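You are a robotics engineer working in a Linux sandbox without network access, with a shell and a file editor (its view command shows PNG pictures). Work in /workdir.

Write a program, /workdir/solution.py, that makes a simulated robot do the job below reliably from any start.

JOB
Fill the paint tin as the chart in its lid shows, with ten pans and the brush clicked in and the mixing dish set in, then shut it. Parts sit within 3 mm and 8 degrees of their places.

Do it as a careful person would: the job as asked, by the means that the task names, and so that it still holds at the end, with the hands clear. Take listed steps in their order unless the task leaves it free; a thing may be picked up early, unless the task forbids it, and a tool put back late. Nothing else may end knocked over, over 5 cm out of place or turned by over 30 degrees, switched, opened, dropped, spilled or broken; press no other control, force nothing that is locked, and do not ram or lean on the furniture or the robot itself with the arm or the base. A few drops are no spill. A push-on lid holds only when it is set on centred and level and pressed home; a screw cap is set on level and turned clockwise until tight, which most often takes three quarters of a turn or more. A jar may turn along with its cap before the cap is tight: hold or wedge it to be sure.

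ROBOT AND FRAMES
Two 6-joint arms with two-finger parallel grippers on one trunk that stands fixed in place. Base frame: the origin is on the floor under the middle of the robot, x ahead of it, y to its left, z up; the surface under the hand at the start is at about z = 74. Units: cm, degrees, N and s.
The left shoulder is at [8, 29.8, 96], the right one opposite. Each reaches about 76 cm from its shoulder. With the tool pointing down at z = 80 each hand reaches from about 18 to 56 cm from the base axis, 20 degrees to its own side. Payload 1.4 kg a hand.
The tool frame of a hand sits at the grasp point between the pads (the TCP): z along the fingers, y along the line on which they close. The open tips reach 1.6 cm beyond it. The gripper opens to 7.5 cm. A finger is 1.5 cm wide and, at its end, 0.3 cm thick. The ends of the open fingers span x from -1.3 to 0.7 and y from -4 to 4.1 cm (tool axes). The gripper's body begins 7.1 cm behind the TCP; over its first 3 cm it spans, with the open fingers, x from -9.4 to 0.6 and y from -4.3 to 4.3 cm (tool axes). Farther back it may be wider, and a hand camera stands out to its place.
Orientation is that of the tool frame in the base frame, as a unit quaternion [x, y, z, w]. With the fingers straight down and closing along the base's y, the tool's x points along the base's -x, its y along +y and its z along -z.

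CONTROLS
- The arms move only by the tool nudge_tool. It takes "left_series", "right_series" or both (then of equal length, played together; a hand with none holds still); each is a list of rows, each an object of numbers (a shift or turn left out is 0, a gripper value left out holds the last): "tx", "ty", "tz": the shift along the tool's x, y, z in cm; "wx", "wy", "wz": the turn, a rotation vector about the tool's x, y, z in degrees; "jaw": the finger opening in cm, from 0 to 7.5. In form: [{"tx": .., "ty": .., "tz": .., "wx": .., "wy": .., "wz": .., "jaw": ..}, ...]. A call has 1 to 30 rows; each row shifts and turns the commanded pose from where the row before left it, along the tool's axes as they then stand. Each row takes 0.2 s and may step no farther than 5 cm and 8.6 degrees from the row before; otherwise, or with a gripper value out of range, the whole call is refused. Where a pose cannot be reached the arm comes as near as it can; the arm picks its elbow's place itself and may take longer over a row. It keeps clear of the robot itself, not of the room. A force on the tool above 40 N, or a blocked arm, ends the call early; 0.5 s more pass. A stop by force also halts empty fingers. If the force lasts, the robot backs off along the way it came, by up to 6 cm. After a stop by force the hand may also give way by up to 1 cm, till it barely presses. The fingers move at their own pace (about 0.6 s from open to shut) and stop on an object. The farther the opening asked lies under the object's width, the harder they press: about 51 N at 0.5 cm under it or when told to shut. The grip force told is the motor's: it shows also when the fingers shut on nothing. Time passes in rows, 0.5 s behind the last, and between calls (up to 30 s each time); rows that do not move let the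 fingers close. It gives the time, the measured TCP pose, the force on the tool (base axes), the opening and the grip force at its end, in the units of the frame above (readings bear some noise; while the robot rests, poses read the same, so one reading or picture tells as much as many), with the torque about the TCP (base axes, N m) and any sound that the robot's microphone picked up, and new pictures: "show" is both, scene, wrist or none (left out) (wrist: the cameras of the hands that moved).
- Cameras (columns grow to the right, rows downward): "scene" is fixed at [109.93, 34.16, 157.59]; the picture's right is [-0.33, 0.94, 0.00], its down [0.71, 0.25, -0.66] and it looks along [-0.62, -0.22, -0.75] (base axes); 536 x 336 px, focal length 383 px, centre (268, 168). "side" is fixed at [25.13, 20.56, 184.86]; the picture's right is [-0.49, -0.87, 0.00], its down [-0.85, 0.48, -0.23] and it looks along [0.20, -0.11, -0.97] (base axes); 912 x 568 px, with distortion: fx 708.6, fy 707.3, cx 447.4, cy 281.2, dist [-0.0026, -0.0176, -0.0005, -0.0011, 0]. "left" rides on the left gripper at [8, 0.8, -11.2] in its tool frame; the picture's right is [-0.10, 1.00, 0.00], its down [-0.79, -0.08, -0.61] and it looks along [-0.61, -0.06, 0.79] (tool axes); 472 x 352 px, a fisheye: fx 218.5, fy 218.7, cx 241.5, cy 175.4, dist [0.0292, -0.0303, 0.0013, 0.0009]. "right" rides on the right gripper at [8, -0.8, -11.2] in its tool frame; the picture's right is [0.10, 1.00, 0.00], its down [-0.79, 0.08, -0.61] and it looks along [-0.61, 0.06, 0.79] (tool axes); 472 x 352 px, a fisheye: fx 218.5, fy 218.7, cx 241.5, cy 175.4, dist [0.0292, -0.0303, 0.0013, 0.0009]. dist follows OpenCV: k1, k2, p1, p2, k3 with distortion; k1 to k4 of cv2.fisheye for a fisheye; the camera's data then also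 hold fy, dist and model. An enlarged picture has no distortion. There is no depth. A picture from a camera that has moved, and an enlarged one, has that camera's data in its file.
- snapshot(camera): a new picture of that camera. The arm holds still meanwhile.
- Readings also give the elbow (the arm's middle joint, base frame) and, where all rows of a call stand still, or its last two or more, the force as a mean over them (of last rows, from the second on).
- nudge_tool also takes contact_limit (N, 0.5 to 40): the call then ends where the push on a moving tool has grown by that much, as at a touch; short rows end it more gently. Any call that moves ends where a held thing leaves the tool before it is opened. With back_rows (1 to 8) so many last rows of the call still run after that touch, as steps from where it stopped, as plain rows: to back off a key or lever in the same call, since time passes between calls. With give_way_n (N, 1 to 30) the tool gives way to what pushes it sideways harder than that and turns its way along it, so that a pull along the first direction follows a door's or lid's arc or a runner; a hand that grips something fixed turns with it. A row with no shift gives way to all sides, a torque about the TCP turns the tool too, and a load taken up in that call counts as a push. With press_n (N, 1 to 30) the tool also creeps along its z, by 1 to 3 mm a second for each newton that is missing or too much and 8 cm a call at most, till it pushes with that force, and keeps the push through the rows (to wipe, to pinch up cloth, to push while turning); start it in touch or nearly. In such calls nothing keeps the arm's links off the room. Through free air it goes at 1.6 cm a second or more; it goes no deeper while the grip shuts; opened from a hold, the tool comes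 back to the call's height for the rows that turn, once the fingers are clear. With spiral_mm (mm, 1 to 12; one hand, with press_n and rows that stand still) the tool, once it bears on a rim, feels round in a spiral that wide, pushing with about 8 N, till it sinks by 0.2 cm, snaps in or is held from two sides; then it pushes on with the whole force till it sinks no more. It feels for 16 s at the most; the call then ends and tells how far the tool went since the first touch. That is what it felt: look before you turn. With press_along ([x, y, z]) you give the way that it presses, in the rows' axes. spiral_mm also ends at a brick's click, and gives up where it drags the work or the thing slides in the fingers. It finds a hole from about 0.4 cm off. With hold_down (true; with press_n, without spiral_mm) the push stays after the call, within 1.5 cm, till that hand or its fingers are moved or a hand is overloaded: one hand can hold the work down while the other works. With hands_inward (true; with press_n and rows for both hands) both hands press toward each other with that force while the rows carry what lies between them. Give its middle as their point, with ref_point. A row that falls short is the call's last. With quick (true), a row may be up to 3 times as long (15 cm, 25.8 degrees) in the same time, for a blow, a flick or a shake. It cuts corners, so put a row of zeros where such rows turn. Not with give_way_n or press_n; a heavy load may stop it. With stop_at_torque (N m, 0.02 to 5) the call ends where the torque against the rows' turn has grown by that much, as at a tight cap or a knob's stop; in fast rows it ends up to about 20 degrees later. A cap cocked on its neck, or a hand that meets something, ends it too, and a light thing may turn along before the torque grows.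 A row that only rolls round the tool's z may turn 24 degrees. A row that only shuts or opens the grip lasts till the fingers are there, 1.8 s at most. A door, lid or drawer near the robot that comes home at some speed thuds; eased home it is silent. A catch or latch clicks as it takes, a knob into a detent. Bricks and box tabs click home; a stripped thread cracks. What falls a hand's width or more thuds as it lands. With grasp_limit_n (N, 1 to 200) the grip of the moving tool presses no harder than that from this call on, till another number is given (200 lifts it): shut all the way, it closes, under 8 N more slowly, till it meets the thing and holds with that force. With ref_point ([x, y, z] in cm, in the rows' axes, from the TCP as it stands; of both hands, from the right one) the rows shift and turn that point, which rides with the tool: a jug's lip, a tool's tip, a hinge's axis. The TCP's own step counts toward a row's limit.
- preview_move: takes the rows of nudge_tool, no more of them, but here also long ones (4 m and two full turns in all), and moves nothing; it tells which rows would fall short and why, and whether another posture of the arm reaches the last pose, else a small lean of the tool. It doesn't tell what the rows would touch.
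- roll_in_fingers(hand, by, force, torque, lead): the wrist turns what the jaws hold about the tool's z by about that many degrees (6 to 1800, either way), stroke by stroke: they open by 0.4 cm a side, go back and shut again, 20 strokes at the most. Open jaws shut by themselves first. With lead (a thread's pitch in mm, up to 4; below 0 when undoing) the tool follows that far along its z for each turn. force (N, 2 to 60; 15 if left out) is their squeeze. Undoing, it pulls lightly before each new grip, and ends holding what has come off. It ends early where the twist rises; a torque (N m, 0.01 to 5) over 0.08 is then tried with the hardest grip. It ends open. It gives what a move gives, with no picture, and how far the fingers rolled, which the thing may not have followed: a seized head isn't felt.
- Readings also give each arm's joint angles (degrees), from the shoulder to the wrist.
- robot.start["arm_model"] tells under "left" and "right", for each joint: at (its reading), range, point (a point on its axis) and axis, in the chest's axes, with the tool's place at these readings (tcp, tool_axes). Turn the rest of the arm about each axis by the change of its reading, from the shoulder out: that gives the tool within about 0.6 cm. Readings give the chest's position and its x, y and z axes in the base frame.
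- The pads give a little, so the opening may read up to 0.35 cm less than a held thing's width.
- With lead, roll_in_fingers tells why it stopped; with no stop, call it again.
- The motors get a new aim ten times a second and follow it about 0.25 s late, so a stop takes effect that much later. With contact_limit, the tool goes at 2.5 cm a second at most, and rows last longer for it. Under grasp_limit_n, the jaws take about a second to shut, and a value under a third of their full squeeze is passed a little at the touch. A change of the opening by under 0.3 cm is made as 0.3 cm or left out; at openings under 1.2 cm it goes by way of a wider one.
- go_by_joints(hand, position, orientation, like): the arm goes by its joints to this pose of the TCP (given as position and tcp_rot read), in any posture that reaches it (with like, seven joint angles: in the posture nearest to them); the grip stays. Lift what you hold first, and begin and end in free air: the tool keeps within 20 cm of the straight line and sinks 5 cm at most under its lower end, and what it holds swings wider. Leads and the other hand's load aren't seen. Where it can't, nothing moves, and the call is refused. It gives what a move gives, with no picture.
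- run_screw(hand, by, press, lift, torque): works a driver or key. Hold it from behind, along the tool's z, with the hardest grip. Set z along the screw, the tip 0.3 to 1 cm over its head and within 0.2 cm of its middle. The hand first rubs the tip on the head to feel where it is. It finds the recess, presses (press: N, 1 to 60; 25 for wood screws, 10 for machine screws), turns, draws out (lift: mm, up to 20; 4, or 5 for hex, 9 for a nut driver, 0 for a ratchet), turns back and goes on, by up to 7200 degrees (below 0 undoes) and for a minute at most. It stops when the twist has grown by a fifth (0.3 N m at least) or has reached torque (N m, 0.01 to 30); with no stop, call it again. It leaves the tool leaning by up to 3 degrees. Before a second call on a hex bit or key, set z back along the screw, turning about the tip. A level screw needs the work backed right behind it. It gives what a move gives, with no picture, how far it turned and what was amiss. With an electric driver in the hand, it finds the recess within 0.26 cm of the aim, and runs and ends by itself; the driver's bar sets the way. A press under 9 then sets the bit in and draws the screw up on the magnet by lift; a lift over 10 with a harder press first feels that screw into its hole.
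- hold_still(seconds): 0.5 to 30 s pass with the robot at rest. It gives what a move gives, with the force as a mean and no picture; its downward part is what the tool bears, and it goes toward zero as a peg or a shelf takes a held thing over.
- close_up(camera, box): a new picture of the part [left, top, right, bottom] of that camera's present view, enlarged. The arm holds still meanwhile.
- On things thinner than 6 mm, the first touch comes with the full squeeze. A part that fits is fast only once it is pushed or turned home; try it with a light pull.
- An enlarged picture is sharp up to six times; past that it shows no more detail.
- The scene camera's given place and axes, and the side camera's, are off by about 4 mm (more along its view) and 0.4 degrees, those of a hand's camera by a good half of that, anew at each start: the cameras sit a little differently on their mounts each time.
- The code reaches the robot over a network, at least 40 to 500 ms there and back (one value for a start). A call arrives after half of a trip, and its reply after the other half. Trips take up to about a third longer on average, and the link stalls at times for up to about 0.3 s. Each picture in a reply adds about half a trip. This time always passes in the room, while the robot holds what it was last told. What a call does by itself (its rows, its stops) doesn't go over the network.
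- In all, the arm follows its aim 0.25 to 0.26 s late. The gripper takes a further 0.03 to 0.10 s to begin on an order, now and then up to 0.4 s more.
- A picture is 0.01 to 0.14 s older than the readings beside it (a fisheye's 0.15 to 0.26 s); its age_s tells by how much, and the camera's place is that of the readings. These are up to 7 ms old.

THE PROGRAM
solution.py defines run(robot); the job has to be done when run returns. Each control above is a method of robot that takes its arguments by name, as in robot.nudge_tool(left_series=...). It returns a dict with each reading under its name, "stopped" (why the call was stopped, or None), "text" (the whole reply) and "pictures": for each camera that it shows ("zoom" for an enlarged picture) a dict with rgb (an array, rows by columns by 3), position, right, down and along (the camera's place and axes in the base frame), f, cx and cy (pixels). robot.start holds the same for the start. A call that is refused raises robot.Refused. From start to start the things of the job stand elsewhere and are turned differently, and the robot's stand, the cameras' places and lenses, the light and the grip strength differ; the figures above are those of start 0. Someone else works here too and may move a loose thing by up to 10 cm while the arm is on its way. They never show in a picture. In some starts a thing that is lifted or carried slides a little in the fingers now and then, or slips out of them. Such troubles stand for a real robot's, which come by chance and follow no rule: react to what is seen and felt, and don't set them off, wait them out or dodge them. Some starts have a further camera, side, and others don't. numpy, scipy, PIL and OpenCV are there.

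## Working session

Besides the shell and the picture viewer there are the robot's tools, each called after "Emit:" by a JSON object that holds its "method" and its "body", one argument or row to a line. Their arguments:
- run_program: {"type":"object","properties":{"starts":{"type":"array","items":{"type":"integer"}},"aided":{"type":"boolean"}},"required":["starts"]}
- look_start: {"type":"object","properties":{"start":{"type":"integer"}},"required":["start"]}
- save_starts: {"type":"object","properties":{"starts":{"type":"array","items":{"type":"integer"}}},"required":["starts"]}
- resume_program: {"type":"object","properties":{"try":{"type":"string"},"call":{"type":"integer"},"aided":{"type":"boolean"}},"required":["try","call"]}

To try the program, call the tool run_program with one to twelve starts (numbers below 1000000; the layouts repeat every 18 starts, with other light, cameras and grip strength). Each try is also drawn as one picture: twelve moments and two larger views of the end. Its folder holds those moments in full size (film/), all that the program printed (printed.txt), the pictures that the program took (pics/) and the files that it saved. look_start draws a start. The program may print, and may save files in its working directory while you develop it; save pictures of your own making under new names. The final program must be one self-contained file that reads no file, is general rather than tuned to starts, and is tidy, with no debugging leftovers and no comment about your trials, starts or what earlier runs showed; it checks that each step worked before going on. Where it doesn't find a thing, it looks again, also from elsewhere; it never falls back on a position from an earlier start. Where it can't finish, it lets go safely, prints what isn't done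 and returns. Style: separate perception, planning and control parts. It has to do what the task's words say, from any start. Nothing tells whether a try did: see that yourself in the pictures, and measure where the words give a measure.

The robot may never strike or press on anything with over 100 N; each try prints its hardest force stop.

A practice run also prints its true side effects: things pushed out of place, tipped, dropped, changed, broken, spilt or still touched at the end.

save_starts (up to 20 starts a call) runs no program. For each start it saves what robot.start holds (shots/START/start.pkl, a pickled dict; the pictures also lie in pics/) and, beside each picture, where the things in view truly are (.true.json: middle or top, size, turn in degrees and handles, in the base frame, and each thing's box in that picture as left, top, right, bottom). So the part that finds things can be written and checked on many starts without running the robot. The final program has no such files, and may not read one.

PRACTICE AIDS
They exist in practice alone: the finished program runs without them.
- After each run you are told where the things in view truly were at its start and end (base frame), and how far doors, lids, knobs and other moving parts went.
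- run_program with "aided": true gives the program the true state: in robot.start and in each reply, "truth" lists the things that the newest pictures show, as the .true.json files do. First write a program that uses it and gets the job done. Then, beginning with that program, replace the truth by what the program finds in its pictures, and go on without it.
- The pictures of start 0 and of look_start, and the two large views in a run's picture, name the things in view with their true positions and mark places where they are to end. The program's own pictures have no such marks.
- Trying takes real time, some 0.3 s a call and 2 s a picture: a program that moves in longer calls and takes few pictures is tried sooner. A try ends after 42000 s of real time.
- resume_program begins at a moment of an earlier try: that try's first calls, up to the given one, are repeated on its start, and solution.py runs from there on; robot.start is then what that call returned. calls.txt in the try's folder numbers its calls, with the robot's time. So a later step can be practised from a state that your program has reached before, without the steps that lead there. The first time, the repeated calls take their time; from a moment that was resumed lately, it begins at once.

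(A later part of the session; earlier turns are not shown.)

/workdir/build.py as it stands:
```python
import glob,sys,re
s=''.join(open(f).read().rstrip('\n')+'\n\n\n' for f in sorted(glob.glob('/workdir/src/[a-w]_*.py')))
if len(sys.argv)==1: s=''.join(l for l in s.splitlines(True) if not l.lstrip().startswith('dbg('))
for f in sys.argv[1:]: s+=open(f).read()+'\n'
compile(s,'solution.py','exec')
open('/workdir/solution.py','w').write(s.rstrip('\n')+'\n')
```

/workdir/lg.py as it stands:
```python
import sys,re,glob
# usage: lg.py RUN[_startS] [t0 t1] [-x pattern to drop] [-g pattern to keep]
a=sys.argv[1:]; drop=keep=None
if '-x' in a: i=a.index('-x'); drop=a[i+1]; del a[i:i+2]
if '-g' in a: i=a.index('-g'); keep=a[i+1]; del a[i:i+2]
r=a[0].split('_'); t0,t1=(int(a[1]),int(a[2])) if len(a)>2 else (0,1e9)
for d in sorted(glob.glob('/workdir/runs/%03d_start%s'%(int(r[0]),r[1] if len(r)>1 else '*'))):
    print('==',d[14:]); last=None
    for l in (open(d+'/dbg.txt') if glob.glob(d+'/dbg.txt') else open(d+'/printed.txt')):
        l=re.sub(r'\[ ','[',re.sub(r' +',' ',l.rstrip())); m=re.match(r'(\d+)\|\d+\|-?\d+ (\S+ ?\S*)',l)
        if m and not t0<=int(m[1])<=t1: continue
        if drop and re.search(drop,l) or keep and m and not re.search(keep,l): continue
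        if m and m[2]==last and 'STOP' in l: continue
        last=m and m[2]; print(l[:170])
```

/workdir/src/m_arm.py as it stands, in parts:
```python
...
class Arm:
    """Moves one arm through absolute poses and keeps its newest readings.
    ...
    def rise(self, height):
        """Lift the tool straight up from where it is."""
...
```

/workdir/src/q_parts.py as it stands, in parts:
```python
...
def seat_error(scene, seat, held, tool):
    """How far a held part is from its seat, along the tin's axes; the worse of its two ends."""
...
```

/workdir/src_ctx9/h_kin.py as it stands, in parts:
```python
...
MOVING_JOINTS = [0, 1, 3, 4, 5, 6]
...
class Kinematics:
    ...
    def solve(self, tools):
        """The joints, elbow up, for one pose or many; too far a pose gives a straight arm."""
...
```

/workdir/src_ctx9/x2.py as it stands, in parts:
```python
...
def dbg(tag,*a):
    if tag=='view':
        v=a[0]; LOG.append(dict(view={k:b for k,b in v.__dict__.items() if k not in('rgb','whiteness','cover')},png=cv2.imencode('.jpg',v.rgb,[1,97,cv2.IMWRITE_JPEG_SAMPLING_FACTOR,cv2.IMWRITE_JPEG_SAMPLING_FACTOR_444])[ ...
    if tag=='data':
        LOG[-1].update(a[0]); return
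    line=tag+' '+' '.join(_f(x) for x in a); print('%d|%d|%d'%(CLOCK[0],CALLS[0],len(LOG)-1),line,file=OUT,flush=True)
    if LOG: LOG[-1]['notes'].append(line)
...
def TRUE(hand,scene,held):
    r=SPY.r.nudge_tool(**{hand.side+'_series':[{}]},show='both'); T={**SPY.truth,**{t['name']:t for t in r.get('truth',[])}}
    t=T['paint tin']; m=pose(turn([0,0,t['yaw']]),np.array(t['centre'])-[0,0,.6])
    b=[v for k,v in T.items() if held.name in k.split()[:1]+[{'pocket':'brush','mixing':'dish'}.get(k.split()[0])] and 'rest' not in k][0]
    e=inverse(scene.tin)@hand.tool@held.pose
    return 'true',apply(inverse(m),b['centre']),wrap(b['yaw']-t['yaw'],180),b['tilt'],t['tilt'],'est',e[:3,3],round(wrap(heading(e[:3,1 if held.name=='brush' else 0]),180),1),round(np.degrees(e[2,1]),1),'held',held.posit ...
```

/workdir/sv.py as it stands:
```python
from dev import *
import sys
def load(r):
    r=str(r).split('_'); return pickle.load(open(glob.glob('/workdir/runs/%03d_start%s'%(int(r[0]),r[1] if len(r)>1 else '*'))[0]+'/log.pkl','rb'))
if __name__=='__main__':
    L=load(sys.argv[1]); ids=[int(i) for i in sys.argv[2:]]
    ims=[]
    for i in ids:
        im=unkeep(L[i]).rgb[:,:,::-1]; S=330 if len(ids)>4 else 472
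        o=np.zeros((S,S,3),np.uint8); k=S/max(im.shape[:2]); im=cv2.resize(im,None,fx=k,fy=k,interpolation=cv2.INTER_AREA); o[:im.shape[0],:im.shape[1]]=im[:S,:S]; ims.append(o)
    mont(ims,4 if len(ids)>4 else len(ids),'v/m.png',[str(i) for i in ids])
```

```bash
cd /workdir && python3 t68.py 45_12 1300 11000 | cut -c1-170 | awk '/PART/{print; n=0; next} n++<2' | head -110
```

```text
1389 r sunk 0.28 0.35  q [ 47.  66.  47.  53.  77. -46.] dq [ 0.1   2.1  -1.53  0.59  0.08  0.05] dxyz [-0.14 -0.05 -1.19] non-J2 [0.31 0.43 0.71]  [ 0.04  0.06 -0.01  0.
1452 r sunk 0.27 0.35  q [ 47.  64.  51.  50.  76. -46.] dq [ 0.13  1.6  -1.55  0.76  0.07  0.01] dxyz [-0.09  0.05 -0.73] non-J2 [0.25 0.42 0.71]  [ 0.06  0.08 -0.03  0.
PART pink 1 pink [53.37 -3.77 75.42]
1620 r sunk 0.30 0.39  q [ 47.  67.  46.  54.  77. -46.] dq [ 0.17  2.38 -2.22  1.19  0.05  0.05] dxyz [-0.2   0.   -1.13] non-J2 [0.31 0.55 1.01]  [ 0.07  0.14 -0.03  0.
1757 r sunk 0.34 0.43  q [ 47.  67.  46.  54.  77. -46.] dq [ 0.13  1.97 -1.8   0.69  0.07  0.  ] dxyz [-0.08  0.06 -0.95] non-J2 [0.34 0.51 0.84]  [ 0.03  0.11 -0.04  0.
PART pink 2 pink [50.83 -4.19 75.5 ]
1980 r sunk 0.24 0.39  q [ 47.  65.  51.  50.  76. -46.] dq [ 0.17  2.06 -1.81  0.94  0.09  0.04] dxyz [-0.18  0.01 -1.03] non-J2 [0.27 0.49 0.82]  [ 0.06  0.12 -0.06  0.
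2055 r sunk 0.30 0.48  q [ 47.  66.  49.  52.  76. -46.] dq [ 0.18  1.74 -1.29  0.54  0.08  0.04] dxyz [-0.19  0.01 -0.97] non-J2 [0.19 0.41 0.59]  [ 0.08  0.12 -0.05  0.
PART pink 3 pink [53.48 -4.22 75.24]
2369 r sunk 0.40 0.40  q [ 47.  68.  43.  56.  76. -47.] dq [ 0.1   2.61 -2.98  1.4   0.08  0.02] dxyz [-0.02  0.09 -1.  ] non-J2 [0.53 0.68 1.37]  [ 0.03  0.07 -0.03  0.
2399 r sunk 0.32 0.40  q [ 47.  69.  42.  57.  76. -46.] dq [ 0.12  2.27 -3.09  1.46  0.08  0.07] dxyz [ 0.05  0.19 -0.64] non-J2 [0.53 0.7  1.42]  [ 0.06  0.07 -0.06  0.
PART pink 4 pink [50.7  -4.2  75.47]
2804 r sunk 0.41 0.44  q [ 47.  68.  44.  55.  76. -47.] dq [ 0.14  2.38 -2.17  0.99  0.09  0.03] dxyz [-0.15  0.01 -1.16] non-J2 [0.37 0.55 1.  ]  [ 0.03  0.12 -0.01  0.
2846 r sunk 0.29 0.45  q [ 47.  68.  44.  56.  76. -47.] dq [ 0.1   1.99 -1.63  0.69  0.03  0.07] dxyz [-0.15 -0.02 -1.05] non-J2 [0.28 0.44 0.75]  [ 0.04  0.09 -0.03  0.
PART pink 5 pink [53.29 -3.35 75.35]
3212 r sunk 0.39 0.38  q [ 47.  67.  44.  55.  77. -46.] dq [ 0.12  2.63 -2.41  1.01  0.06  0.04] dxyz [-0.11  0.03 -1.27] non-J2 [0.45 0.62 1.12]  [ 0.03  0.08 -0.03  0.
3252 r sunk 0.37 0.37  q [ 47.  67.  45.  54.  77. -46.] dq [ 0.17  2.23 -1.98  0.78  0.1   0.06] dxyz [-0.13  0.06 -1.1 ] non-J2 [0.34 0.57 0.92]  [ 0.06  0.11 -0.    0.
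PART pink 6 pink [50.99 -4.38 75.48]
3566 r sunk 0.29 0.41  q [ 47.  66.  47.  54.  77. -46.] dq [ 0.14  1.75 -1.47  0.69  0.09  0.01] dxyz [-0.14  0.   -0.9 ] non-J2 [0.23 0.4  0.67]  [ 0.05  0.11 -0.02 -0.
3596 r sunk 0.21 0.43  q [ 47.  67.  46.  55.  77. -46.] dq [ 0.15  1.83 -2.8   1.6   0.08  0.04] dxyz [ 0.01  0.18 -0.38] non-J2 [0.4  0.6  1.27]  [ 0.07  0.11 -0.04  0.
PART pink 7 pink [53.64 -3.88 75.47]
3857 r sunk 0.36 0.42  q [ 47.  68.  43.  56.  76. -46.] dq [ 0.11  2.25 -2.69  1.31  0.07  0.03] dxyz [-0.02  0.1  -0.8 ] non-J2 [0.45 0.61 1.24]  [ 0.02  0.1  -0.03  0.
3914 r sunk 0.32 0.41  q [ 47.  68.  44.  56.  76. -47.] dq [ 0.1   1.82 -1.72  0.78  0.07  0.02] dxyz [-0.09  0.01 -0.86] non-J2 [0.3  0.43 0.79]  [ 0.02  0.07 -0.    0.
PART pink 8 pink [50.8  -3.56 75.49]
4303 r sunk 0.33 0.39  q [ 47.  67.  46.  54.  76. -46.] dq [ 0.1   2.02 -2.17  1.07  0.07  0.05] dxyz [-0.06  0.05 -0.83] non-J2 [0.37 0.51 1.  ]  [ 0.03  0.09 -0.03 -0.
4340 r sunk 0.29 0.37  q [ 47.  67.  46.  54.  77. -46.] dq [ 0.15  1.59 -2.13  1.12  0.07  0.03] dxyz [-0.03  0.15 -0.46] non-J2 [0.31 0.51 0.97]  [ 0.06  0.13 -0.03  0.
PART pink 9 pink [53.54 -3.88 75.44]
4667 r sunk 0.41 0.41  q [ 47.  67.  45.  54.  77. -46.] dq [ 0.17  2.24 -1.88  0.69  0.1   0.04] dxyz [-0.13  0.05 -1.15] non-J2 [0.34 0.56 0.88]  [ 0.06  0.1  -0.03  0.
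4740 r sunk 0.25 0.44  q [ 47.  65.  50.  51.  76. -47.] dq [ 0.13  1.75 -2.1   1.22  0.03  0.02] dxyz [-0.08  0.09 -0.62] non-J2 [0.29 0.49 0.96]  [ 0.06  0.1  -0.03  0.
PART purple 0 purple [50.16 50.57 75.99]
4894 l sunk 0.05 0.15  q [ 32.  42.  94.  39.  87. -56.] dq [ 0.22  2.29  0.1  -0.24  0.16  0.09] dxyz [-0.62  0.26 -1.57] non-J2 [ 0.   -0.13 -0.04]  [-0.09  0.15 -0.03 
PART blue 0 blue [42.26 -5.02 75.54]
4952 l sunk 0.07 0.20  q [ 36.  65.  51.  60.  87. -52.] dq [ 0.12  1.72  0.09  0.04  0.05 -0.  ] dxyz [-0.52  0.28 -1.48] non-J2 [-0.08 -0.05 -0.04]  [-0.04  0.1   0.06 
PART teal 0 teal [ 62.96 -24.04  75.55]
PART teal 1 teal [56.13 -6.29 75.46]
5338 r sunk 0.35 0.34  q [ 38.  67.  47.  51.  70. -54.] dq [ 0.15  2.31 -2.05  1.03  0.03  0.06] dxyz [-0.19  0.03 -1.18] non-J2 [0.38 0.48 0.96]  [ 0.09  0.14 -0.03  0.
PART teal 2 teal [ 53.91 -11.37  75.45]
5568 r sunk 0.31 0.33  q [ 38.  67.  47.  51.  69. -54.] dq [ 0.14  1.46 -1.58  0.54  0.06  0.09] dxyz [ 0.    0.15 -0.59] non-J2 [0.36 0.43 0.76]  [ 0.1   0.09 -0.04  0.
PART teal 3 teal [ 53.97 -11.63  75.43]
PART teal 4 teal [43.49 -4.92 75.45]
5842 l sunk 0.06 0.02  q [ 35.  59.  63.  53.  88. -54.] dq [ 0.14  1.78  0.11 -0.2   0.08  0.08] dxyz [-0.48  0.22 -1.49] non-J2 [-0.02 -0.11 -0.05]  [-0.07  0.14  0.   
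PART green 0 green [45.65 30.28 75.51]
5901 l sunk 0.08 -0.02 q [ 33.  56.  69.  50.  88. -56.] dq [ 0.13  2.09 -0.01 -0.14  0.04  0.01] dxyz [-0.53  0.23 -1.64] non-J2 [ 0.04 -0.14 -0.  ]  [-0.    0.16  0.02 
PART brown 0 brown [67.5  -8.66 75.54]
PART brown 1 brown [43.43 -6.09 75.45]
6014 l sunk 0.12 0.29  q [ 31.  52.  76.  47.  88. -57.] dq [ 0.17  1.78  0.03 -0.01  0.17  0.06] dxyz [-0.52  0.2  -1.36] non-J2 [-0.03 -0.09 -0.01]  [-0.07  0.1  -0.13 
PART black 0 black [46.78 25.89 75.25]
6059 l sunk 0.05 0.14  q [ 28.  52.  77.  48.  87. -60.] dq [ 0.09  1.85  0.02 -0.01  0.01  0.03] dxyz [-0.55  0.21 -1.39] non-J2 [-0.02 -0.07 -0.02]  [-0.03  0.1  -0.04 
PART dish 0 dish [54.09 28.25 75.4 ]
6110 l sunk 0.07 0.12  q [19. 46. 89. 41. 92. 21.] dq [ 0.1   2.15 -0.   -0.13  0.01  0.02] dxyz [-0.61  0.14 -1.45] non-J2 [ 0.05 -0.1  -0.01]  [-0.06  0.1  -0.07  0.09 
PART brush 0 brush [62.78 44.85 76.05]
6191 l sunk 0.33 0.12  q [ 28.  41.  98.  22.  67. -57.] dq [ 0.04  1.75  0.08 -0.2  -0.06 -0.01] dxyz [-0.48  0.2  -1.34] non-J2 [ 0.02 -0.06 -0.02]  [ 0.01  0.14 -0.1  
6218 l sunk 0.29 0.12  q [ 27.  41.  99.  21.  65. -58.] dq [ 0.08  1.76 -0.08 -0.12  0.01  0.03] dxyz [-0.44  0.15 -1.28] non-J2 [ 0.08 -0.11  0.04]  [-0.02  0.09 -0.07 
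PART brush 1 brush [44.61  6.84 76.3 ]
6300 l sunk 0.12 0.12  q [ 35.  51.  79.  44.  86. -53.] dq [ 0.17  2.02 -0.01 -0.22  0.12  0.05] dxyz [-0.49  0.21 -1.53] non-J2 [ 0.04 -0.16 -0.  ]  [-0.07  0.13 -0.04 
PART pink 0 pink [51.24 -4.43 75.5 ]
6411 r sunk 0.49 1.06  q [ 47.  67.  44.  56.  76. -47.] dq [ 0.11  2.03 -2.9   1.7   0.07  0.06] dxyz [-0.01  0.12 -0.52] non-J2 [0.4  0.56 1.33]  [ 0.04  0.09 -0.08  0.
6472 r sunk 0.47 1.06  q [ 47.  67.  44.  56.  76. -47.] dq [ 0.18  1.64 -2.41  1.24  0.09  0.06] dxyz [-0.01  0.21 -0.38] non-J2 [0.32 0.57 1.11]  [ 0.08  0.13 -0.09  0.
PART pink 1 pink [50.73 -4.21 75.47]
6850 r sunk 0.50 1.05  q [ 47.  67.  44.  56.  76. -47.] dq [ 0.22  2.09 -2.94  1.68  0.08  0.07] dxyz [-0.08  0.19 -0.55] non-J2 [0.35 0.64 1.35]  [ 0.13  0.14 -0.06  0.
6892 r sunk 0.44 1.05  q [ 47.  67.  45.  55.  76. -47.] dq [ 0.2   1.68 -2.17  1.22  0.08  0.04] dxyz [-0.1   0.14 -0.53] non-J2 [0.24 0.5  0.99]  [ 0.1   0.15 -0.07 -0.
PART pink 2 pink [53.52 -4.16 75.48]
7258 r sunk 0.57 1.08  q [ 47.  69.  41.  57.  76. -47.] dq [ 0.18  2.35 -3.82  2.02  0.08  0.05] dxyz [ 0.06  0.28 -0.39] non-J2 [0.54 0.8  1.76]  [ 0.08  0.13 -0.04  0.
7313 r sunk 0.55 1.08  q [ 47.  69.  41.  57.  76. -47.] dq [ 0.05  1.95 -3.23  1.56  0.01  0.02] dxyz [ 0.16  0.24 -0.29] non-J2 [0.56 0.67 1.49]  [-0.    0.08 -0.06  0.
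PART pink 3 pink [51.14 -4.29 75.47]
7741 r sunk 0.59 1.05  q [ 47.  67.  44.  55.  76. -47.] dq [ 0.13  2.04 -2.84  1.41  0.07  0.07] dxyz [ 0.04  0.19 -0.54] non-J2 [0.45 0.64 1.31]  [ 0.04  0.11 -0.08  0.
7798 r sunk 0.49 1.04  q [ 47.  67.  44.  56.  76. -47.] dq [ 0.05  2.34 -3.14  1.94  0.01  0.02] dxyz [-0.03  0.03 -0.69] non-J2 [0.45 0.55 1.43]  [ 0.02  0.06 -0.06  0.
PART pink 4 pink [51.17 -3.55 75.48]
8144 r sunk 0.67 1.08  q [ 47.  68.  42.  57.  76. -47.] dq [ 0.2   1.88 -3.17  1.26  0.08  0.07] dxyz [ 0.16  0.41 -0.24] non-J2 [0.54 0.83 1.48]  [ 0.12  0.15 -0.07 -0.
8206 r sunk 0.55 1.06  q [ 47.  68.  43.  56.  76. -47.] dq [ 0.09  1.41 -2.29  0.89  0.07  0.03] dxyz [ 0.16  0.26 -0.21] non-J2 [0.44 0.57 1.07]  [ 0.04  0.05 -0.09  0.
PART pink 5 pink [50.8  -3.71 75.5 ]
8575 r sunk 0.46 1.06  q [ 47.  67.  45.  55.  76. -47.] dq [ 0.09  1.16 -2.13  1.03  0.07  0.03] dxyz [ 0.12  0.23 -0.07] non-J2 [0.36 0.48 0.98]  [ 0.02  0.08 -0.04  0.
PART pink 6 pink [50.88 -4.04 75.49]
8916 r sunk 0.50 1.05  q [ 47.  67.  45.  55.  77. -47.] dq [ 0.19  2.11 -2.58  1.43  0.08  0.06] dxyz [-0.11  0.12 -0.73] non-J2 [0.32 0.59 1.19]  [ 0.08  0.16 -0.08  0.
8965 r sunk 0.45 1.08  q [ 47.  65.  49.  52.  75. -47.] dq [ 0.16  1.47 -2.14  1.14  0.09  0.05] dxyz [ 0.01  0.19 -0.35] non-J2 [0.31 0.52 0.99]  [ 0.09  0.1  -0.06 -0.
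PART pink 7 pink [51.05 -4.15 75.48]
9233 r sunk 0.68 1.06  q [ 47.  67.  43.  55.  76. -47.] dq [ 0.14  1.69 -2.32  0.81  0.09  0.07] dxyz [ 0.1   0.27 -0.44] non-J2 [0.44 0.64 1.1 ]  [ 0.06  0.11 -0.04 -0.
PART pink 8 pink [50.87 -3.8  75.5 ]
9492 r sunk 0.47 1.06  q [ 47.  67.  44.  56.  76. -47.] dq [ 0.07  1.84 -2.5   1.45  0.08  0.01] dxyz [-0.01  0.06 -0.53] non-J2 [0.37 0.47 1.14]  [ 0.    0.07 -0.07  0.
9522 r sunk 0.14 0.40  q [ 47.  65.  49.  51.  75. -47.] dq [ 0.16  2.   -2.08  1.12  0.06  0.04] dxyz [-0.12  0.06 -0.86] non-J2 [0.31 0.52 0.95]  [ 0.08  0.11 -0.07  0.
PART pink 9 pink [50.62 -3.99 75.51]
9947 r sunk 0.44 1.02  q [ 47.  65.  48.  53.  76. -47.] dq [ 0.16  1.12 -1.94  0.94  0.08  0.07] dxyz [ 0.06  0.25 -0.12] non-J2 [0.29 0.5  0.9 ]  [ 0.08  0.11 -0.04 -0.
10020 r sunk 0.53 1.06  q [ 47.  66.  47.  53.  75. -47.] dq [ 0.14  1.71 -2.85  1.6   0.07  0.03] dxyz [ 0.06  0.24 -0.25] non-J2 [0.42 0.61 1.31]  [ 0.08  0.09 -0.04  0
PART pink 0 pink [50.53 -3.73 75.28]
10231 r sunk 0.55 1.05  q [ 47.  68.  42.  57.  76. -47.] dq [ 0.16  1.9  -2.9   1.41  0.08  0.06] dxyz [ 0.05  0.25 -0.39] non-J2 [0.44 0.67 1.34]  [ 0.07  0.12 -0.05  0
10303 r sunk 0.49 1.06  q [ 47.  67.  44.  56.  76. -46.] dq [ 0.11  1.85 -2.74  1.44  0.01  0.04] dxyz [ 0.04  0.18 -0.42] non-J2 [0.41 0.59 1.26]  [ 0.06  0.09 -0.1   0
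PART pink 1 pink [50.81 -3.51 75.49]
10691 r sunk 0.01 0.15  q [ 47.  66.  47.  53.  75. -47.] dq [ 0.18  2.32 -2.41  1.32  0.06  0.06] dxyz [-0.16  0.05 -1.  ] non-J2 [0.34 0.59 1.09]  [ 0.14  0.06 -0.02 -0
```

```bash
cd /workdir && cat crop.py; python3 sv.py 45_12 63 64 65 && cp v/m.png v/m1.png
```

```text
from dev import *
from sv import load
import sys
# crop.py RUN_start:idx[:cx,cy,half] ...  -> enlarged crops
ims=[]; cache={}
for a in sys.argv[1:]:
    p=a.split(':'); L=cache.get(p[0]) or cache.setdefault(p[0],load(p[0])); im=unkeep(L[int(p[1])]).rgb[:,:,::-1]
    if len(p)>2:
        x,y,h=map(int,p[2].split(',')); im=im[max(y-h,0):y+h,max(x-h,0):x+h]
    k=440/max(im.shape[:2]); im=cv2.resize(im,None,fx=k,fy=k,interpolation=cv2.INTER_CUBIC); o=np.zeros((440,440,3),np.uint8); o[:im.shape[0],:im.shape[1]]=im[:440,:440]
    ims.append((255*(o/255)**0.75).astype(np.uint8))
mont(ims,3,'v/m.png',sys.argv[1:])
```

View /workdir/v/m1.png

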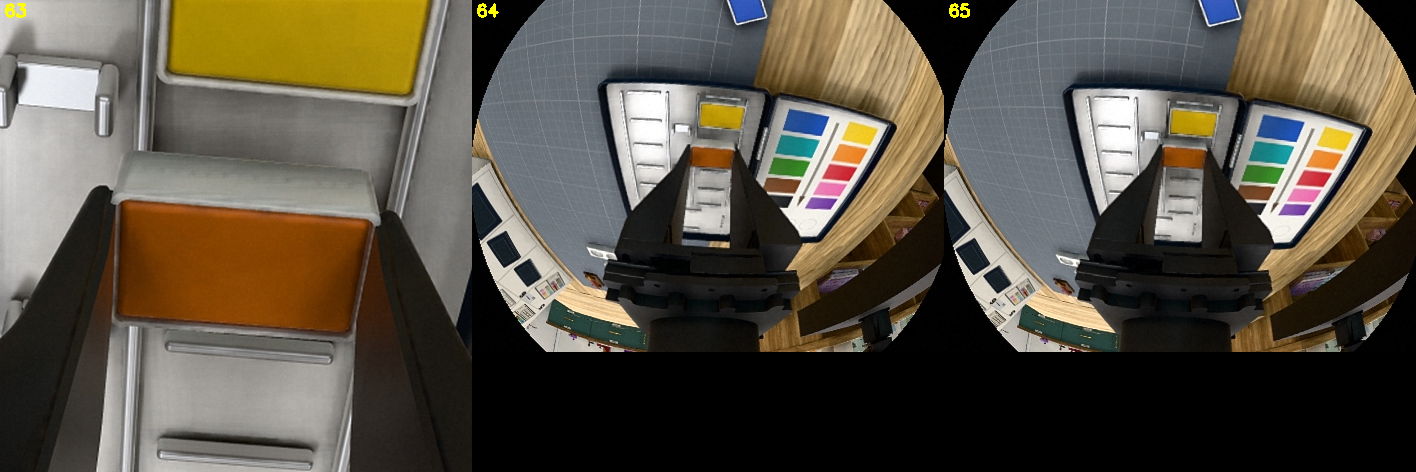

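```bash
cd /workdir && cat > e.py <<'E'
class Enough(Exception): pass
_sts=sink_to_seat; N=[0]
_land=Arm.land
def land(self,target,rise,**o):
    r=_land(self,target,rise,**o)
    dbg('L',self.side[0],'miss',self.joints-self.kin.solve(target),'cmd-q',self.kin.solve(self.command)-self.joints,'lag',self.lag,'read-q',np.array(self.reply[self.side+'_joint angles'])[MOVING_JOINTS]-self.joints)
    return r
Arm.land=land
_sink=Arm.sink
def sink(self,drop,pace=0.5):
    q0,c0,t0=self.joints,self.kin.solve(self.command),self.tool
    r=_sink(self,drop,pace)
    dbg('S',self.side[0],drop,'dq',self.joints-q0,'dcmd',self.kin.solve(self.command)-c0,'dxyz',(self.tool-t0)[:3,3],self.force)
    return r
Arm.sink=sink
def sink_to_seat(hand,scene,seat,held,allowed):
    if hand.side=='right':
        dbg('TRUE',*TRUE(hand,scene,held))
        h=seat_error(scene,seat,held,hand.tool)[1]
        dbg('height',h)
        if N[0]%2==0:
            hand.sink(0.4); dbg('TRUE',*TRUE(hand,scene,held))
    r=_sts(hand,scene,seat,held,allowed)
    if hand.side=='right':
        dbg('TRUE',*TRUE(hand,scene,r[0]))
        N[0]+=1
        if N[0]>=5: raise Enough
    return r
_do=do_job
def do_job(hands,scene):
    try: return _do(hands,scene)
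    except Enough:
        hands[1].rise(3); return ['experiment']
E
python3 build.py e.py src/x2.py
```

```text
(no output)
```

Emit:
{"method": "run_program", "body": {
  "starts": [12],
  "aided": true
}}

```text
start 12: the program ran to its end; ended at 408 s after 301 calls; force stops 0; side effects: wc orange is still touched; picture: runs/046_start12/film.png
truly, at the start (base frame, cm): paint tin middle [44.2, 9.9, 75.4], turned 94.0 degrees; mixing dish middle [54.0, 27.9, 75.3], turned -92.0 degrees; yellow paint pan middle [38.4, 37.8, 74.9], turned 147.0 degrees; orange paint pan middle [58.0, -8.5, 75.3], turned 102.0 degrees; red paint pan middle [55.5, 45.5, 75.3], turned -122.0 degrees; pink paint pan middle [52.0, -7.9, 75.3], turned 104.0 degrees; purple paint pan middle [49.3, 50.1, 75.3], turned -152.0 degrees; blue paint pan middle [42.2, -4.8, 75.3], turned 29.0 degrees; teal paint pan middle [62.4, -24.3, 75.3], turned 129.0 degrees; green paint pan middle [44.2, 30.5, 75.3], turned 67.0 degrees; brown paint pan middle [66.9, -7.1, 75.3], turned 31.0 degrees; black paint pan middle [46.9, 25.7, 75.3], turned 26.0 degrees; pocket brush middle [62.9, 44.7, 75.8], turned -89.0 degrees; paint tin lid middle [32.4, 9.1, 75.4], turned to 180.0 degrees (shut 0.0, open 180.0); grey paint pan middle [55.0, 32.7, 75.3], turned -79.0 degrees; white paint pan middle [48.0, -20.4, 75.3], turned -91.0 degrees
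truly, at the end (base frame, cm): paint tin middle [44.2, 9.9, 75.4], turned 94.0 degrees; mixing dish middle [54.0, 27.9, 75.3], turned -92.0 degrees; yellow paint pan middle [41.9, 2.9, 75.7], turned 94.0 degrees; orange paint pan middle [25.4, -44.8, 98.2], turned 142.0 degrees; red paint pan middle [55.5, 45.5, 75.3], turned -122.0 degrees; pink paint pan middle [52.0, -7.9, 75.3], turned 104.0 degrees; purple paint pan middle [49.3, 50.1, 75.3], turned -152.0 degrees; blue paint pan middle [42.2, -4.8, 75.3], turned 29.0 degrees; teal paint pan middle [62.4, -24.3, 75.3], turned 129.0 degrees; green paint pan middle [44.2, 30.5, 75.3], turned 67.0 degrees; brown paint pan middle [66.9, -7.1, 75.3], turned 31.0 degrees; black paint pan middle [46.9, 25.7, 75.3], turned 26.0 degrees; pocket brush middle [62.9, 44.7, 75.8], turned -89.0 degrees; grey paint pan middle [55.0, 32.7, 75.3], turned -79.0 degrees; white paint pan middle [48.0, -20.4, 75.3], turned -91.0 degrees; paint tin lid middle [32.4, 9.1, 75.4], turned to 180.0 degrees (shut 0.0, open 180.0)
truly, parts that move: paint tin lid turns from 0 (shut) to 180 (open) degrees: 180 at the start, 180 to 180 on the way, 180 at the end
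Not done: experiment.
```

```bash
cd /workdir && python3 lg.py 46_12 150 500 -x 'see tin|held' | cut -c1-220 | head -120
```

```text
== 046_start12
150|106|36 S r -1.20 dq [0.03 -0.64 -0.1 0.12 -0.04 -0.01] dcmd [-0.03 -2.67 -0.07 0.05 0.02 -0.04] dxyz [0.2 0.1 0.58] [2.7 0.1 -1.6]
152|107|36 PART orange 1 orange [54.39 -15.59 75.41]
157|110|37 hover orange ((orange 1.00)) [0.01 0.2 -0.04 -2.5 0.16 -0.27]
157|110|37 plan 0.05 4 0.00 3.00 True
161|111|37 L r miss [0.04 -0.17 0.58 -0.71 0.15 0.08] cmd-q [-0.39 1.52 -0.4 0.14 -0.7 -0.53] lag [0.03 0.26 -0.73 0.58 0.18 0.11] read-q [0.07 -0.17 0.21 -0.07 0.06 0.03
161|112|38 take (0.98 8.15 [-0.09 -0.12 -0.97 -0.27 -0.39 0.04])
164|113|38 L r miss [0.05 -0.18 0.05 -0.17 -0.12 0.15] cmd-q [-0.42 1.62 -0.15 -0.05 -0.5 -0.63] lag [0.01 0.32 -0.74 0.63 0.22 0.06] read-q [0.07 -0.01 0.05 0.03 0.09 0.
166|114|38 L r miss [-0.04 0.22 -0.35 0.23 -0.13 -0.09] cmd-q [-0.34 1.28 0.23 -0.39 -0.44 -0.45] lag [0.02 0.27 -0.65 0.58 0.26 0.08] read-q [0.06 -0.11 0.15 -0.06 0.01 
166|115|39 take (0.98 2.91 [0.03 -0.24 0.35 0.47 -0.08 -0.12])
169|116|39 L r miss [-0.03 0.17 -0.4 0.27 -0.03 -0.09] cmd-q [-0.34 1.27 0.37 -0.48 -0.51 -0.43] lag [0.03 0.23 -0.57 0.52 0.26 0.1 ] read-q [0. -0.16 0.33 -0.23 -0.01 -0
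169|117|40 take (0.95 0.27 [0.07 -0.08 -0.01 -0.05 -0.07 -0.18])
171|118|40 gripped 2.87 52.20
173|119|40 S r -1.00 dq [0.07 -0.1 -0.28 0.33 0.1 0.07] dcmd [0.35 -3.48 -0.54 0.62 0.72 0.5 ] dxyz [0.04 0.04 0.2 ] [3. 1.1 -2.9]
184|124|41 L r miss [-0.07 -0.36 0.31 -0.22 0.17 0.28] cmd-q [-0.3 1.77 -0.26 -0.05 -0.71 -0.77] lag [0.07 0.41 -0.73 0.64 0.18 -0.04] read-q [0.03 -0.23 0.36 -0.16 0. -0
184|124|41 line up 0.09
184|126|43 height 2.29
188|127|43 S r 0.40 dq [0.12 1.47 -1.64 1.03 0.15 0.09] dcmd [0.41 1.36 -2.58 1.76 0.85 0.62] dxyz [-0.14 -0.05 -0.54] [-5.2 -6.5 1.3]
191|128|43 S r 2.04 dq [0.05 1.92 -0.89 0.45 0.01 0.02] dcmd [0.12 3.4 -1.65 1.03 0.16 0.09] dxyz [-0.29 -0.25 -1.26] [-2.4 -2.5 3.6]
191|129|44 sunk 0.24 0.49 [-2.4 -2.5 3.6] False
197|132|45 S r -1.60 dq [-0.04 -0.95 -1.55 1.28 0.03 -0. ] dcmd [-0.03 -1.72 -4.37 2.54 -0.02 -0.02] dxyz [0.28 0.24 1.5 ] [-1.6 -1.6 -2.3]
197|133|46 pull 1.43 1.28
200|134|46 L r miss [0.02 0.08 -0.22 0.21 0. -0.14] cmd-q [-0.36 1.51 0.11 -0.37 -0.62 -0.49] lag [0.06 0.39 -0.66 0.57 0.18 0.01] read-q [0. -0.19 0.28 -0.13 0.07 0.02]
200|134|46 line up 0.02
203|137|48 L r miss [0.14 -0.14 0.1 -0.04 0.2 -0.14] cmd-q [-0.48 1.7 -0.13 -0.19 -0.82 -0.45] lag [0.02 0.42 -0.68 0.57 0.13 0.05] read-q [-0.04 -0.05 0.13 -0.09 -0.06 -
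203|137|48 line up 0.05
206|140|50 L r miss [0.05 -0.17 -0.08 -0.02 0.02 0.06] cmd-q [-0.43 1.77 0.02 -0.2 -0.69 -0.61] lag [0.01 0.46 -0.66 0.58 0.12 0.03] read-q [-0.06 -0.11 0.22 -0.09 -0.13 
206|140|50 line up 0.07
209|141|50 L r miss [-0. -0.12 -0.08 0.05 0.12 -0.18] cmd-q [-0.38 1.75 0.03 -0.27 -0.8 -0.39] lag [0.01 0.48 -0.65 0.57 0.1 0.07] read-q [-0. -0.07 0.21 -0.06 -0.02 -0.0
209|141|50 line up 0.05
212|144|52 L r miss [0.09 0.32 -0.28 0.11 -0.06 0.12] cmd-q [-0.48 1.33 0.25 -0.34 -0.64 -0.64] lag [-0. 0.42 -0.59 0.55 0.11 0.05] read-q [-0.01 -0.04 0.17 -0.06 0.06 0.
212|144|52 line up 0.12
215|145|52 L r miss [-0.03 -0.1 0.33 0.18 -0.07 -0.02] cmd-q [-0.38 1.69 -0.3 -0.43 -0.62 -0.53] lag [0. 0.44 -0.66 0.51 0.13 0.05] read-q [0.02 -0.11 0.16 -0.13 -0.02 -0
215|145|52 line up 0.14
218|146|52 L r miss [-0.03 -0.05 -0.29 0.05 0.03 0.09] cmd-q [-0.37 1.66 0.26 -0.34 -0.71 -0.64] lag [0.01 0.45 -0.6 0.5 0.12 0.03] read-q [0.02 -0.07 0.18 -0.1 0.07 0.06
218|146|52 line up 0.09
220|147|52 L r miss [-0.05 0.68 -0.77 0.84 -0.07 -0.06] cmd-q [-0.34 0.94 0.79 -1.14 -0.62 -0.5 ] lag [0.02 0.31 -0.45 0.33 0.13 0.04] read-q [-0.06 -0.3 0.56 -0.39 -0.03
220|147|52 line up 0.08
220|149|54 height 1.27
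224|150|54 S r 1.57 dq [0.12 0.78 0.31 -0.57 0.23 0.09] dcmd [0.35 3.03 -2.54 2.15 0.66 0.45] dxyz [-0.14 -0.08 -0.8 ] [-4.8 -5.8 3.2]
224|151|55 sunk 0.36 0.50 [-4.8 -5.8 3.2] False
230|154|56 S r -1.60 dq [-0.08 -1.03 -1.11 0.44 -0.04 0.09] dcmd [0.03 -2.61 -2.72 1.55 -0.02 0. ] dxyz [0.48 0.41 1.39] [-0.4 -0.9 -1.8]
230|155|57 pull 1.35 1.23
233|156|57 L r miss [0. 0.06 -0.51 0.21 0.08 0.15] cmd-q [-0.38 1.42 0.68 -0.67 -0.75 -0.7 ] lag [0.02 0.3 -0.35 0.29 0.12 0.01] read-q [-0.06 -0.19 0.34 -0.21 -0.06 0.04
233|156|57 line up 0.08
236|159|59 L r miss [-0.06 0.57 -0.77 0.73 -0.02 -0.07] cmd-q [-0.32 0.9 1.05 -1.24 -0.66 -0.52] lag [0.03 0.18 -0.19 0.14 0.12 0.03] read-q [-0.01 -0.19 0.4 -0.32 -0. -0
236|159|59 line up 0.06
239|160|59 L r miss [0.03 -0.1 0.09 0.08 0.07 -0.2 ] cmd-q [-0.4 1.46 0.34 -0.74 -0.75 -0.37] lag [0.02 0.2 -0.21 0.13 0.11 0.07] read-q [0.01 -0.02 0.14 -0.07 0. 0.09]
239|160|59 line up 0.04
242|163|61 L r miss [-0.13 -0.28 0.36 -0.44 -0.25 -0.14] cmd-q [-0.24 1.65 0.05 -0.23 -0.44 -0.39] lag [0.05 0.26 -0.28 0.21 0.16 0.1 ] read-q [0.03 -0.09 0.2 -0.06 -0.02
242|163|61 line up 0.10
245|164|61 L r miss [0.05 -0.1 0.12 -0.18 0.23 -0.01] cmd-q [-0.4 1.53 0.22 -0.4 -0.87 -0.49] lag [0.04 0.28 -0.3 0.25 0.11 0.1 ] read-q [-0.05 -0.06 0.14 -0.02 -0. -0.03
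245|164|61 line up 0.06
248|167|63 L r miss [-0.01 -0.05 -0.02 0.02 -0.06 0.13] cmd-q [-0.35 1.51 0.34 -0.56 -0.63 -0.63] lag [0.04 0.29 -0.3 0.25 0.12 0.07] read-q [-0.01 0.01 0.09 0.06 -0.08 -
248|167|63 line up 0.02
252|170|65 L r miss [-0.01 0.03 -0.09 0.23 -0.06 -0.05] cmd-q [-0.35 1.43 0.41 -0.78 -0.62 -0.48] lag [0.04 0.28 -0.28 0.2 0.14 0.08] read-q [0. -0.21 0.37 -0.24 0.03 -0.
252|170|65 line up 0.05
255|173|67 L r miss [-0.02 -0.1 -0.21 -0.02 -0.02 -0.04] cmd-q [-0.34 1.56 0.55 -0.57 -0.65 -0.47] lag [0.05 0.3 -0.24 0.21 0.14 0.09] read-q [-0.05 -0.12 0.28 -0.18 -0.0
255|173|67 line up 0.09
258|176|69 L r miss [0.06 0.13 0.33 -0.11 -0.08 -0.03] cmd-q [-0.41 1.35 0.05 -0.48 -0.58 -0.48] lag [0.04 0.28 -0.31 0.23 0.16 0.1 ] read-q [0.01 -0.02 -0.03 0.05 0.01 0
258|176|69 line up 0.09
261|177|69 L r miss [-0.02 -0.51 0.54 -0.38 -0.11 -0.06] cmd-q [-0.34 1.96 -0.23 -0.19 -0.53 -0.44] lag [0.04 0.38 -0.42 0.3 0.18 0.11] read-q [-0.02 -0.08 0.16 -0.19 0.0
261|177|69 line up 0.02
264|180|71 L r miss [-0. -0.36 0.35 -0.27 0.12 0.15] cmd-q [-0.36 1.92 -0.14 -0.22 -0.74 -0.64] lag [0.04 0.45 -0.49 0.36 0.16 0.08] read-q [-0.02 -0.11 0.19 -0.08 -0.11 
264|180|71 line up 0.03
268|183|73 L r miss [-0.01 0.19 -0.38 0.1 -0.08 -0.04] cmd-q [-0.35 1.44 0.52 -0.54 -0.57 -0.48] lag [0.04 0.41 -0.41 0.34 0.17 0.09] read-q [0.01 -0.23 0.41 -0.23 0.03 -
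268|183|73 line up 0.08
271|186|75 L r miss [-0.07 -0.31 0.68 -0.5 -0.05 0.08] cmd-q [-0.28 1.9 -0.46 0.04 -0.58 -0.59] lag [0.06 0.47 -0.55 0.44 0.18 0.07] read-q [0.04 -0.14 0.21 -0.11 0.03 -0
271|186|75 line up 0.04
275|189|77 L r miss [-0.11 0.26 -0.39 0.36 -0.34 -0.17] cmd-q [-0.24 1.39 0.47 -0.72 -0.28 -0.36] lag [0.08 0.42 -0.47 0.37 0.25 0.11] read-q [0.02 -0.23 0.36 -0.25 0.08 
275|189|77 line up 0.01
278|192|79 L r miss [-0.02 0.27 0.15 0.38 0.03 0.1 ] cmd-q [-0.3 1.33 0.01 -0.81 -0.58 -0.59] lag [0.08 0.37 -0.5 0.29 0.25 0.09] read-q [-0.02 -0.03 0.04 0.06 -0.02 -0.1
278|192|79 line up 0.16
278|194|81 height 1.20
282|195|81 S r 0.40 dq [0.06 0.98 -0.33 0.22 0.17 0.05] dcmd [0.42 1.57 -2.25 2.12 0.8 0.58] dxyz [-0.17 -0.16 -0.68] [-6.5 -7. 0.4]
284|196|81 S r 0.82 dq [0.02 0.1 0.06 -0.05 0. 0.01] dcmd [0.06 1.47 -0.33 0.22 0.17 0.05] dxyz [-0.04 -0.02 -0.11] [-4.8 -5.3 3.5]
284|197|82 sunk 0.13 0.44 [-4.8 -5.3 3.5] False
290|200|83 S r -1.60 dq [-0.11 -0.81 -0.69 0.68 -0. -0.1 ] dcmd [-0. -2.69 -2.56 1.22 -0.02 0. ] dxyz [0.27 0.13 1. ] [-2.3 -0.3 -2.5]
290|201|84 pull 0.96 0.88
293|202|84 L r miss [-0.04 0.38 -0.57 0.32 0.06 0.12] cmd-q [-0.27 1.16 0.7 -0.82 -0.62 -0.63] lag [0.09 0.29 -0.38 0.23 0.23 0.06] read-q [0.04 -0.31 0.44 -0.19 -0.01 -0
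293|202|84 line up 0.09
296|205|86 L r miss [0.03 -0.36 0.43 -0.49 0.06 -0.1 ] cmd-q [-0.34 1.83 -0.19 -0.08 -0.63 -0.44] lag [0.09 0.37 -0.47 0.32 0.22 0.08] read-q [-0.01 -0.03 -0.03 0.05 0.03
296|205|86 line up 0.06
299|206|86 L r miss [-0.09 -0.34 0.25 -0.07 -0.18 -0.29] cmd-q [-0.23 1.88 -0.09 -0.4 -0.4 -0.23] lag [0.1 0.43 -0.52 0.34 0.26 0.14] read-q [0.01 -0.15 0.35 -0.16 -0.03 
299|206|86 line up 0.05
302|209|88 L r miss [-0.01 0.54 -0.02 0.3 0.06 -0.02] cmd-q [-0.29 1.07 0.12 -0.76 -0.6 -0.44] lag [0.11 0.33 -0.51 0.28 0.25 0.14] read-q [-0.04 -0.05 0.2 -0.11 -0.01 0.
302|209|88 line up 0.09
305|210|88 L r miss [-0.07 -0.05 0.36 -0.31 0.04 0.21] cmd-q [-0.23 1.55 -0.25 -0.21 -0.6 -0.67] lag [0.12 0.34 -0.59 0.34 0.24 0.1 ] read-q [0.02 -0.26 0.43 -0.2 0.1 0. 
305|210|88 line up 0.05
308|213|90 L r miss [-0.03 -0.49 0.57 -0.52 -0.12 -0.13] cmd-q [-0.25 2. -0.53 0.06 -0.45 -0.36] lag [0.12 0.43 -0.7 0.44 0.26 0.13] read-q [0.02 -0. -0.05 0.14 -0.03 -0.
308|213|90 line up 0.04
312|216|92 L r miss [0.08 -0.22 0.05 -0.09 0.07 0.19] cmd-q [-0.35 1.83 -0.13 -0.27 -0.61 -0.66] lag [0.11 0.48 -0.71 0.46 0.25 0.09] read-q [-0.01 -0.17 0.2 -0.13 -0.1 -
312|216|92 line up 0.06
315|219|94 L r miss [0.04 -0.01 -0.16 0.14 -0.07 0.01] cmd-q [-0.33 1.66 0.07 -0.48 -0.49 -0.51] lag [0.1 0.48 -0.68 0.43 0.26 0.09] read-q [-0.04 -0.2 0.4 -0.35 0.03 -0.
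315|219|94 line up 0.05
318|222|96 L r miss [-0.01 0.31 -0.4 0.26 0.11 -0.01] cmd-q [-0.29 1.34 0.35 -0.63 -0.65 -0.5 ] lag [0.1 0.42 -0.6 0.38 0.24 0.09] read-q [0.01 -0.14 0.33 -0.19 0. -0.04]
318|222|96 line up 0.06
322|225|98 L r miss [-0.03 -0.27 0.39 -0.39 0.03 -0.08] cmd-q [-0.27 1.86 -0.36 -0.03 -0.6 -0.42] lag [0.11 0.47 -0.68 0.46 0.23 0.11] read-q [0.04 -0.06 0.1 0.01 0.04 0.
322|225|98 line up 0.07
325|228|100 L r miss [-0. -0.08 0.3 -0.2 -0.1 0.08] cmd-q [-0.29 1.72 -0.35 -0.14 -0.47 -0.57] lag [0.11 0.48 -0.73 0.5 0.25 0.09] read-q [0.01 -0.06 0.09 -0.01 0.03 -0.0
325|228|100 line up 0.03
329|231|102 L r miss [0.03 0.11 -0.52 0.19 -0.02 -0.08] cmd-q [-0.32 1.55 0.41 -0.49 -0.53 -0.43] lag [0.1 0.46 -0.63 0.46 0.26 0.11] read-q [0.01 -0.22 0.44 -0.18 -0.05 
329|231|102 line up 0.11
331|232|102 L r miss [0.05 -0. -0.07 0.18 -0. 0.08] cmd-q [-0.34 1.64 0.06 -0.52 -0.54 -0.57] lag [0.09 0.46 -0.62 0.42 0.26 0.09] read-q [-0. -0.2 0.39 -0.17 0.03 -0.04]
331|232|102 line up 0.07
335|235|104 L r miss [-0.14 0.07 -0.15 0.13 -0.13 -0.19] cmd-q [-0.16 1.57 0.16 -0.5 -0.42 -0.32] lag [0.12 0.45 -0.59 0.4 0.28 0.13] read-q [0.05 -0.12 0.22 -0.1 -0.04 -
335|235|104 line up 0.08
338|238|106 L r miss [0.05 0.06 -0.45 0.19 0.01 -0.02] cmd-q [-0.33 1.56 0.49 -0.59 -0.53 -0.44] lag [0.11 0.44 -0.5 0.36 0.28 0.13] read-q [-0. -0.12 0.24 -0.08 -0.06 -0
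338|238|106 line up 0.09
342|241|108 L r miss [-0.07 -0.15 -0.24 0.11 0.01 0.19] cmd-q [-0.22 1.76 0.37 -0.55 -0.53 -0.65] lag [0.13 0.47 -0.45 0.34 0.28 0.1 ] read-q [-0.01 -0.04 0.09 -0.08 0.02
342|241|108 line up 0.07
345|244|110 L r miss [-0.1 -0.22 0.24 -0.13 -0.12 -0.07] cmd-q [-0.18 1.86 -0.06 -0.33 -0.4 -0.43] lag [0.15 0.51 -0.5 0.36 0.3 0.11] read-q [-0.01 -0.22 0.4 -0.23 -0.04 
345|244|110 line up 0.04
348|247|112 L r miss [-0.1 -0.16 0.13 -0.14 -0.07 -0.02] cmd-q [-0.16 1.84 0. -0.29 -0.43 -0.47] lag [0.17 0.54 -0.52 0.39 0.31 0.11] read-q [0.03 -0.17 0.29 -0.18 -0.05 
348|247|112 line up 0.07
352|250|114 L r miss [0.07 0.41 -0.53 0.45 0.07 0.14] cmd-q [-0.31 1.31 0.63 -0.85 -0.56 -0.63] lag [0.15 0.46 -0.42 0.3 0.3 0.08] read-q [-0.06 -0.14 0.34 -0.2 0.01 0.02
352|250|114 line up 0.04
355|253|116 L r miss [0.06 -0.25 0.2 -0.16 -0.05 -0.02] cmd-q [-0.31 1.89 0.01 -0.34 -0.45 -0.5 ] lag [0.14 0.51 -0.46 0.33 0.31 0.09] read-q [-0.01 -0.23 0.37 -0.3 -0.06
355|253|116 line up 0.07
359|256|118 L r miss [0.12 0.03 0.41 0.17 0.18 -0.06] cmd-q [-0.38 1.65 -0.25 -0.63 -0.67 -0.45] lag [0.11 0.5 -0.54 0.3 0.27 0.1 ] read-q [-0.01 -0.15 0.27 -0.17 -0.01 -
```

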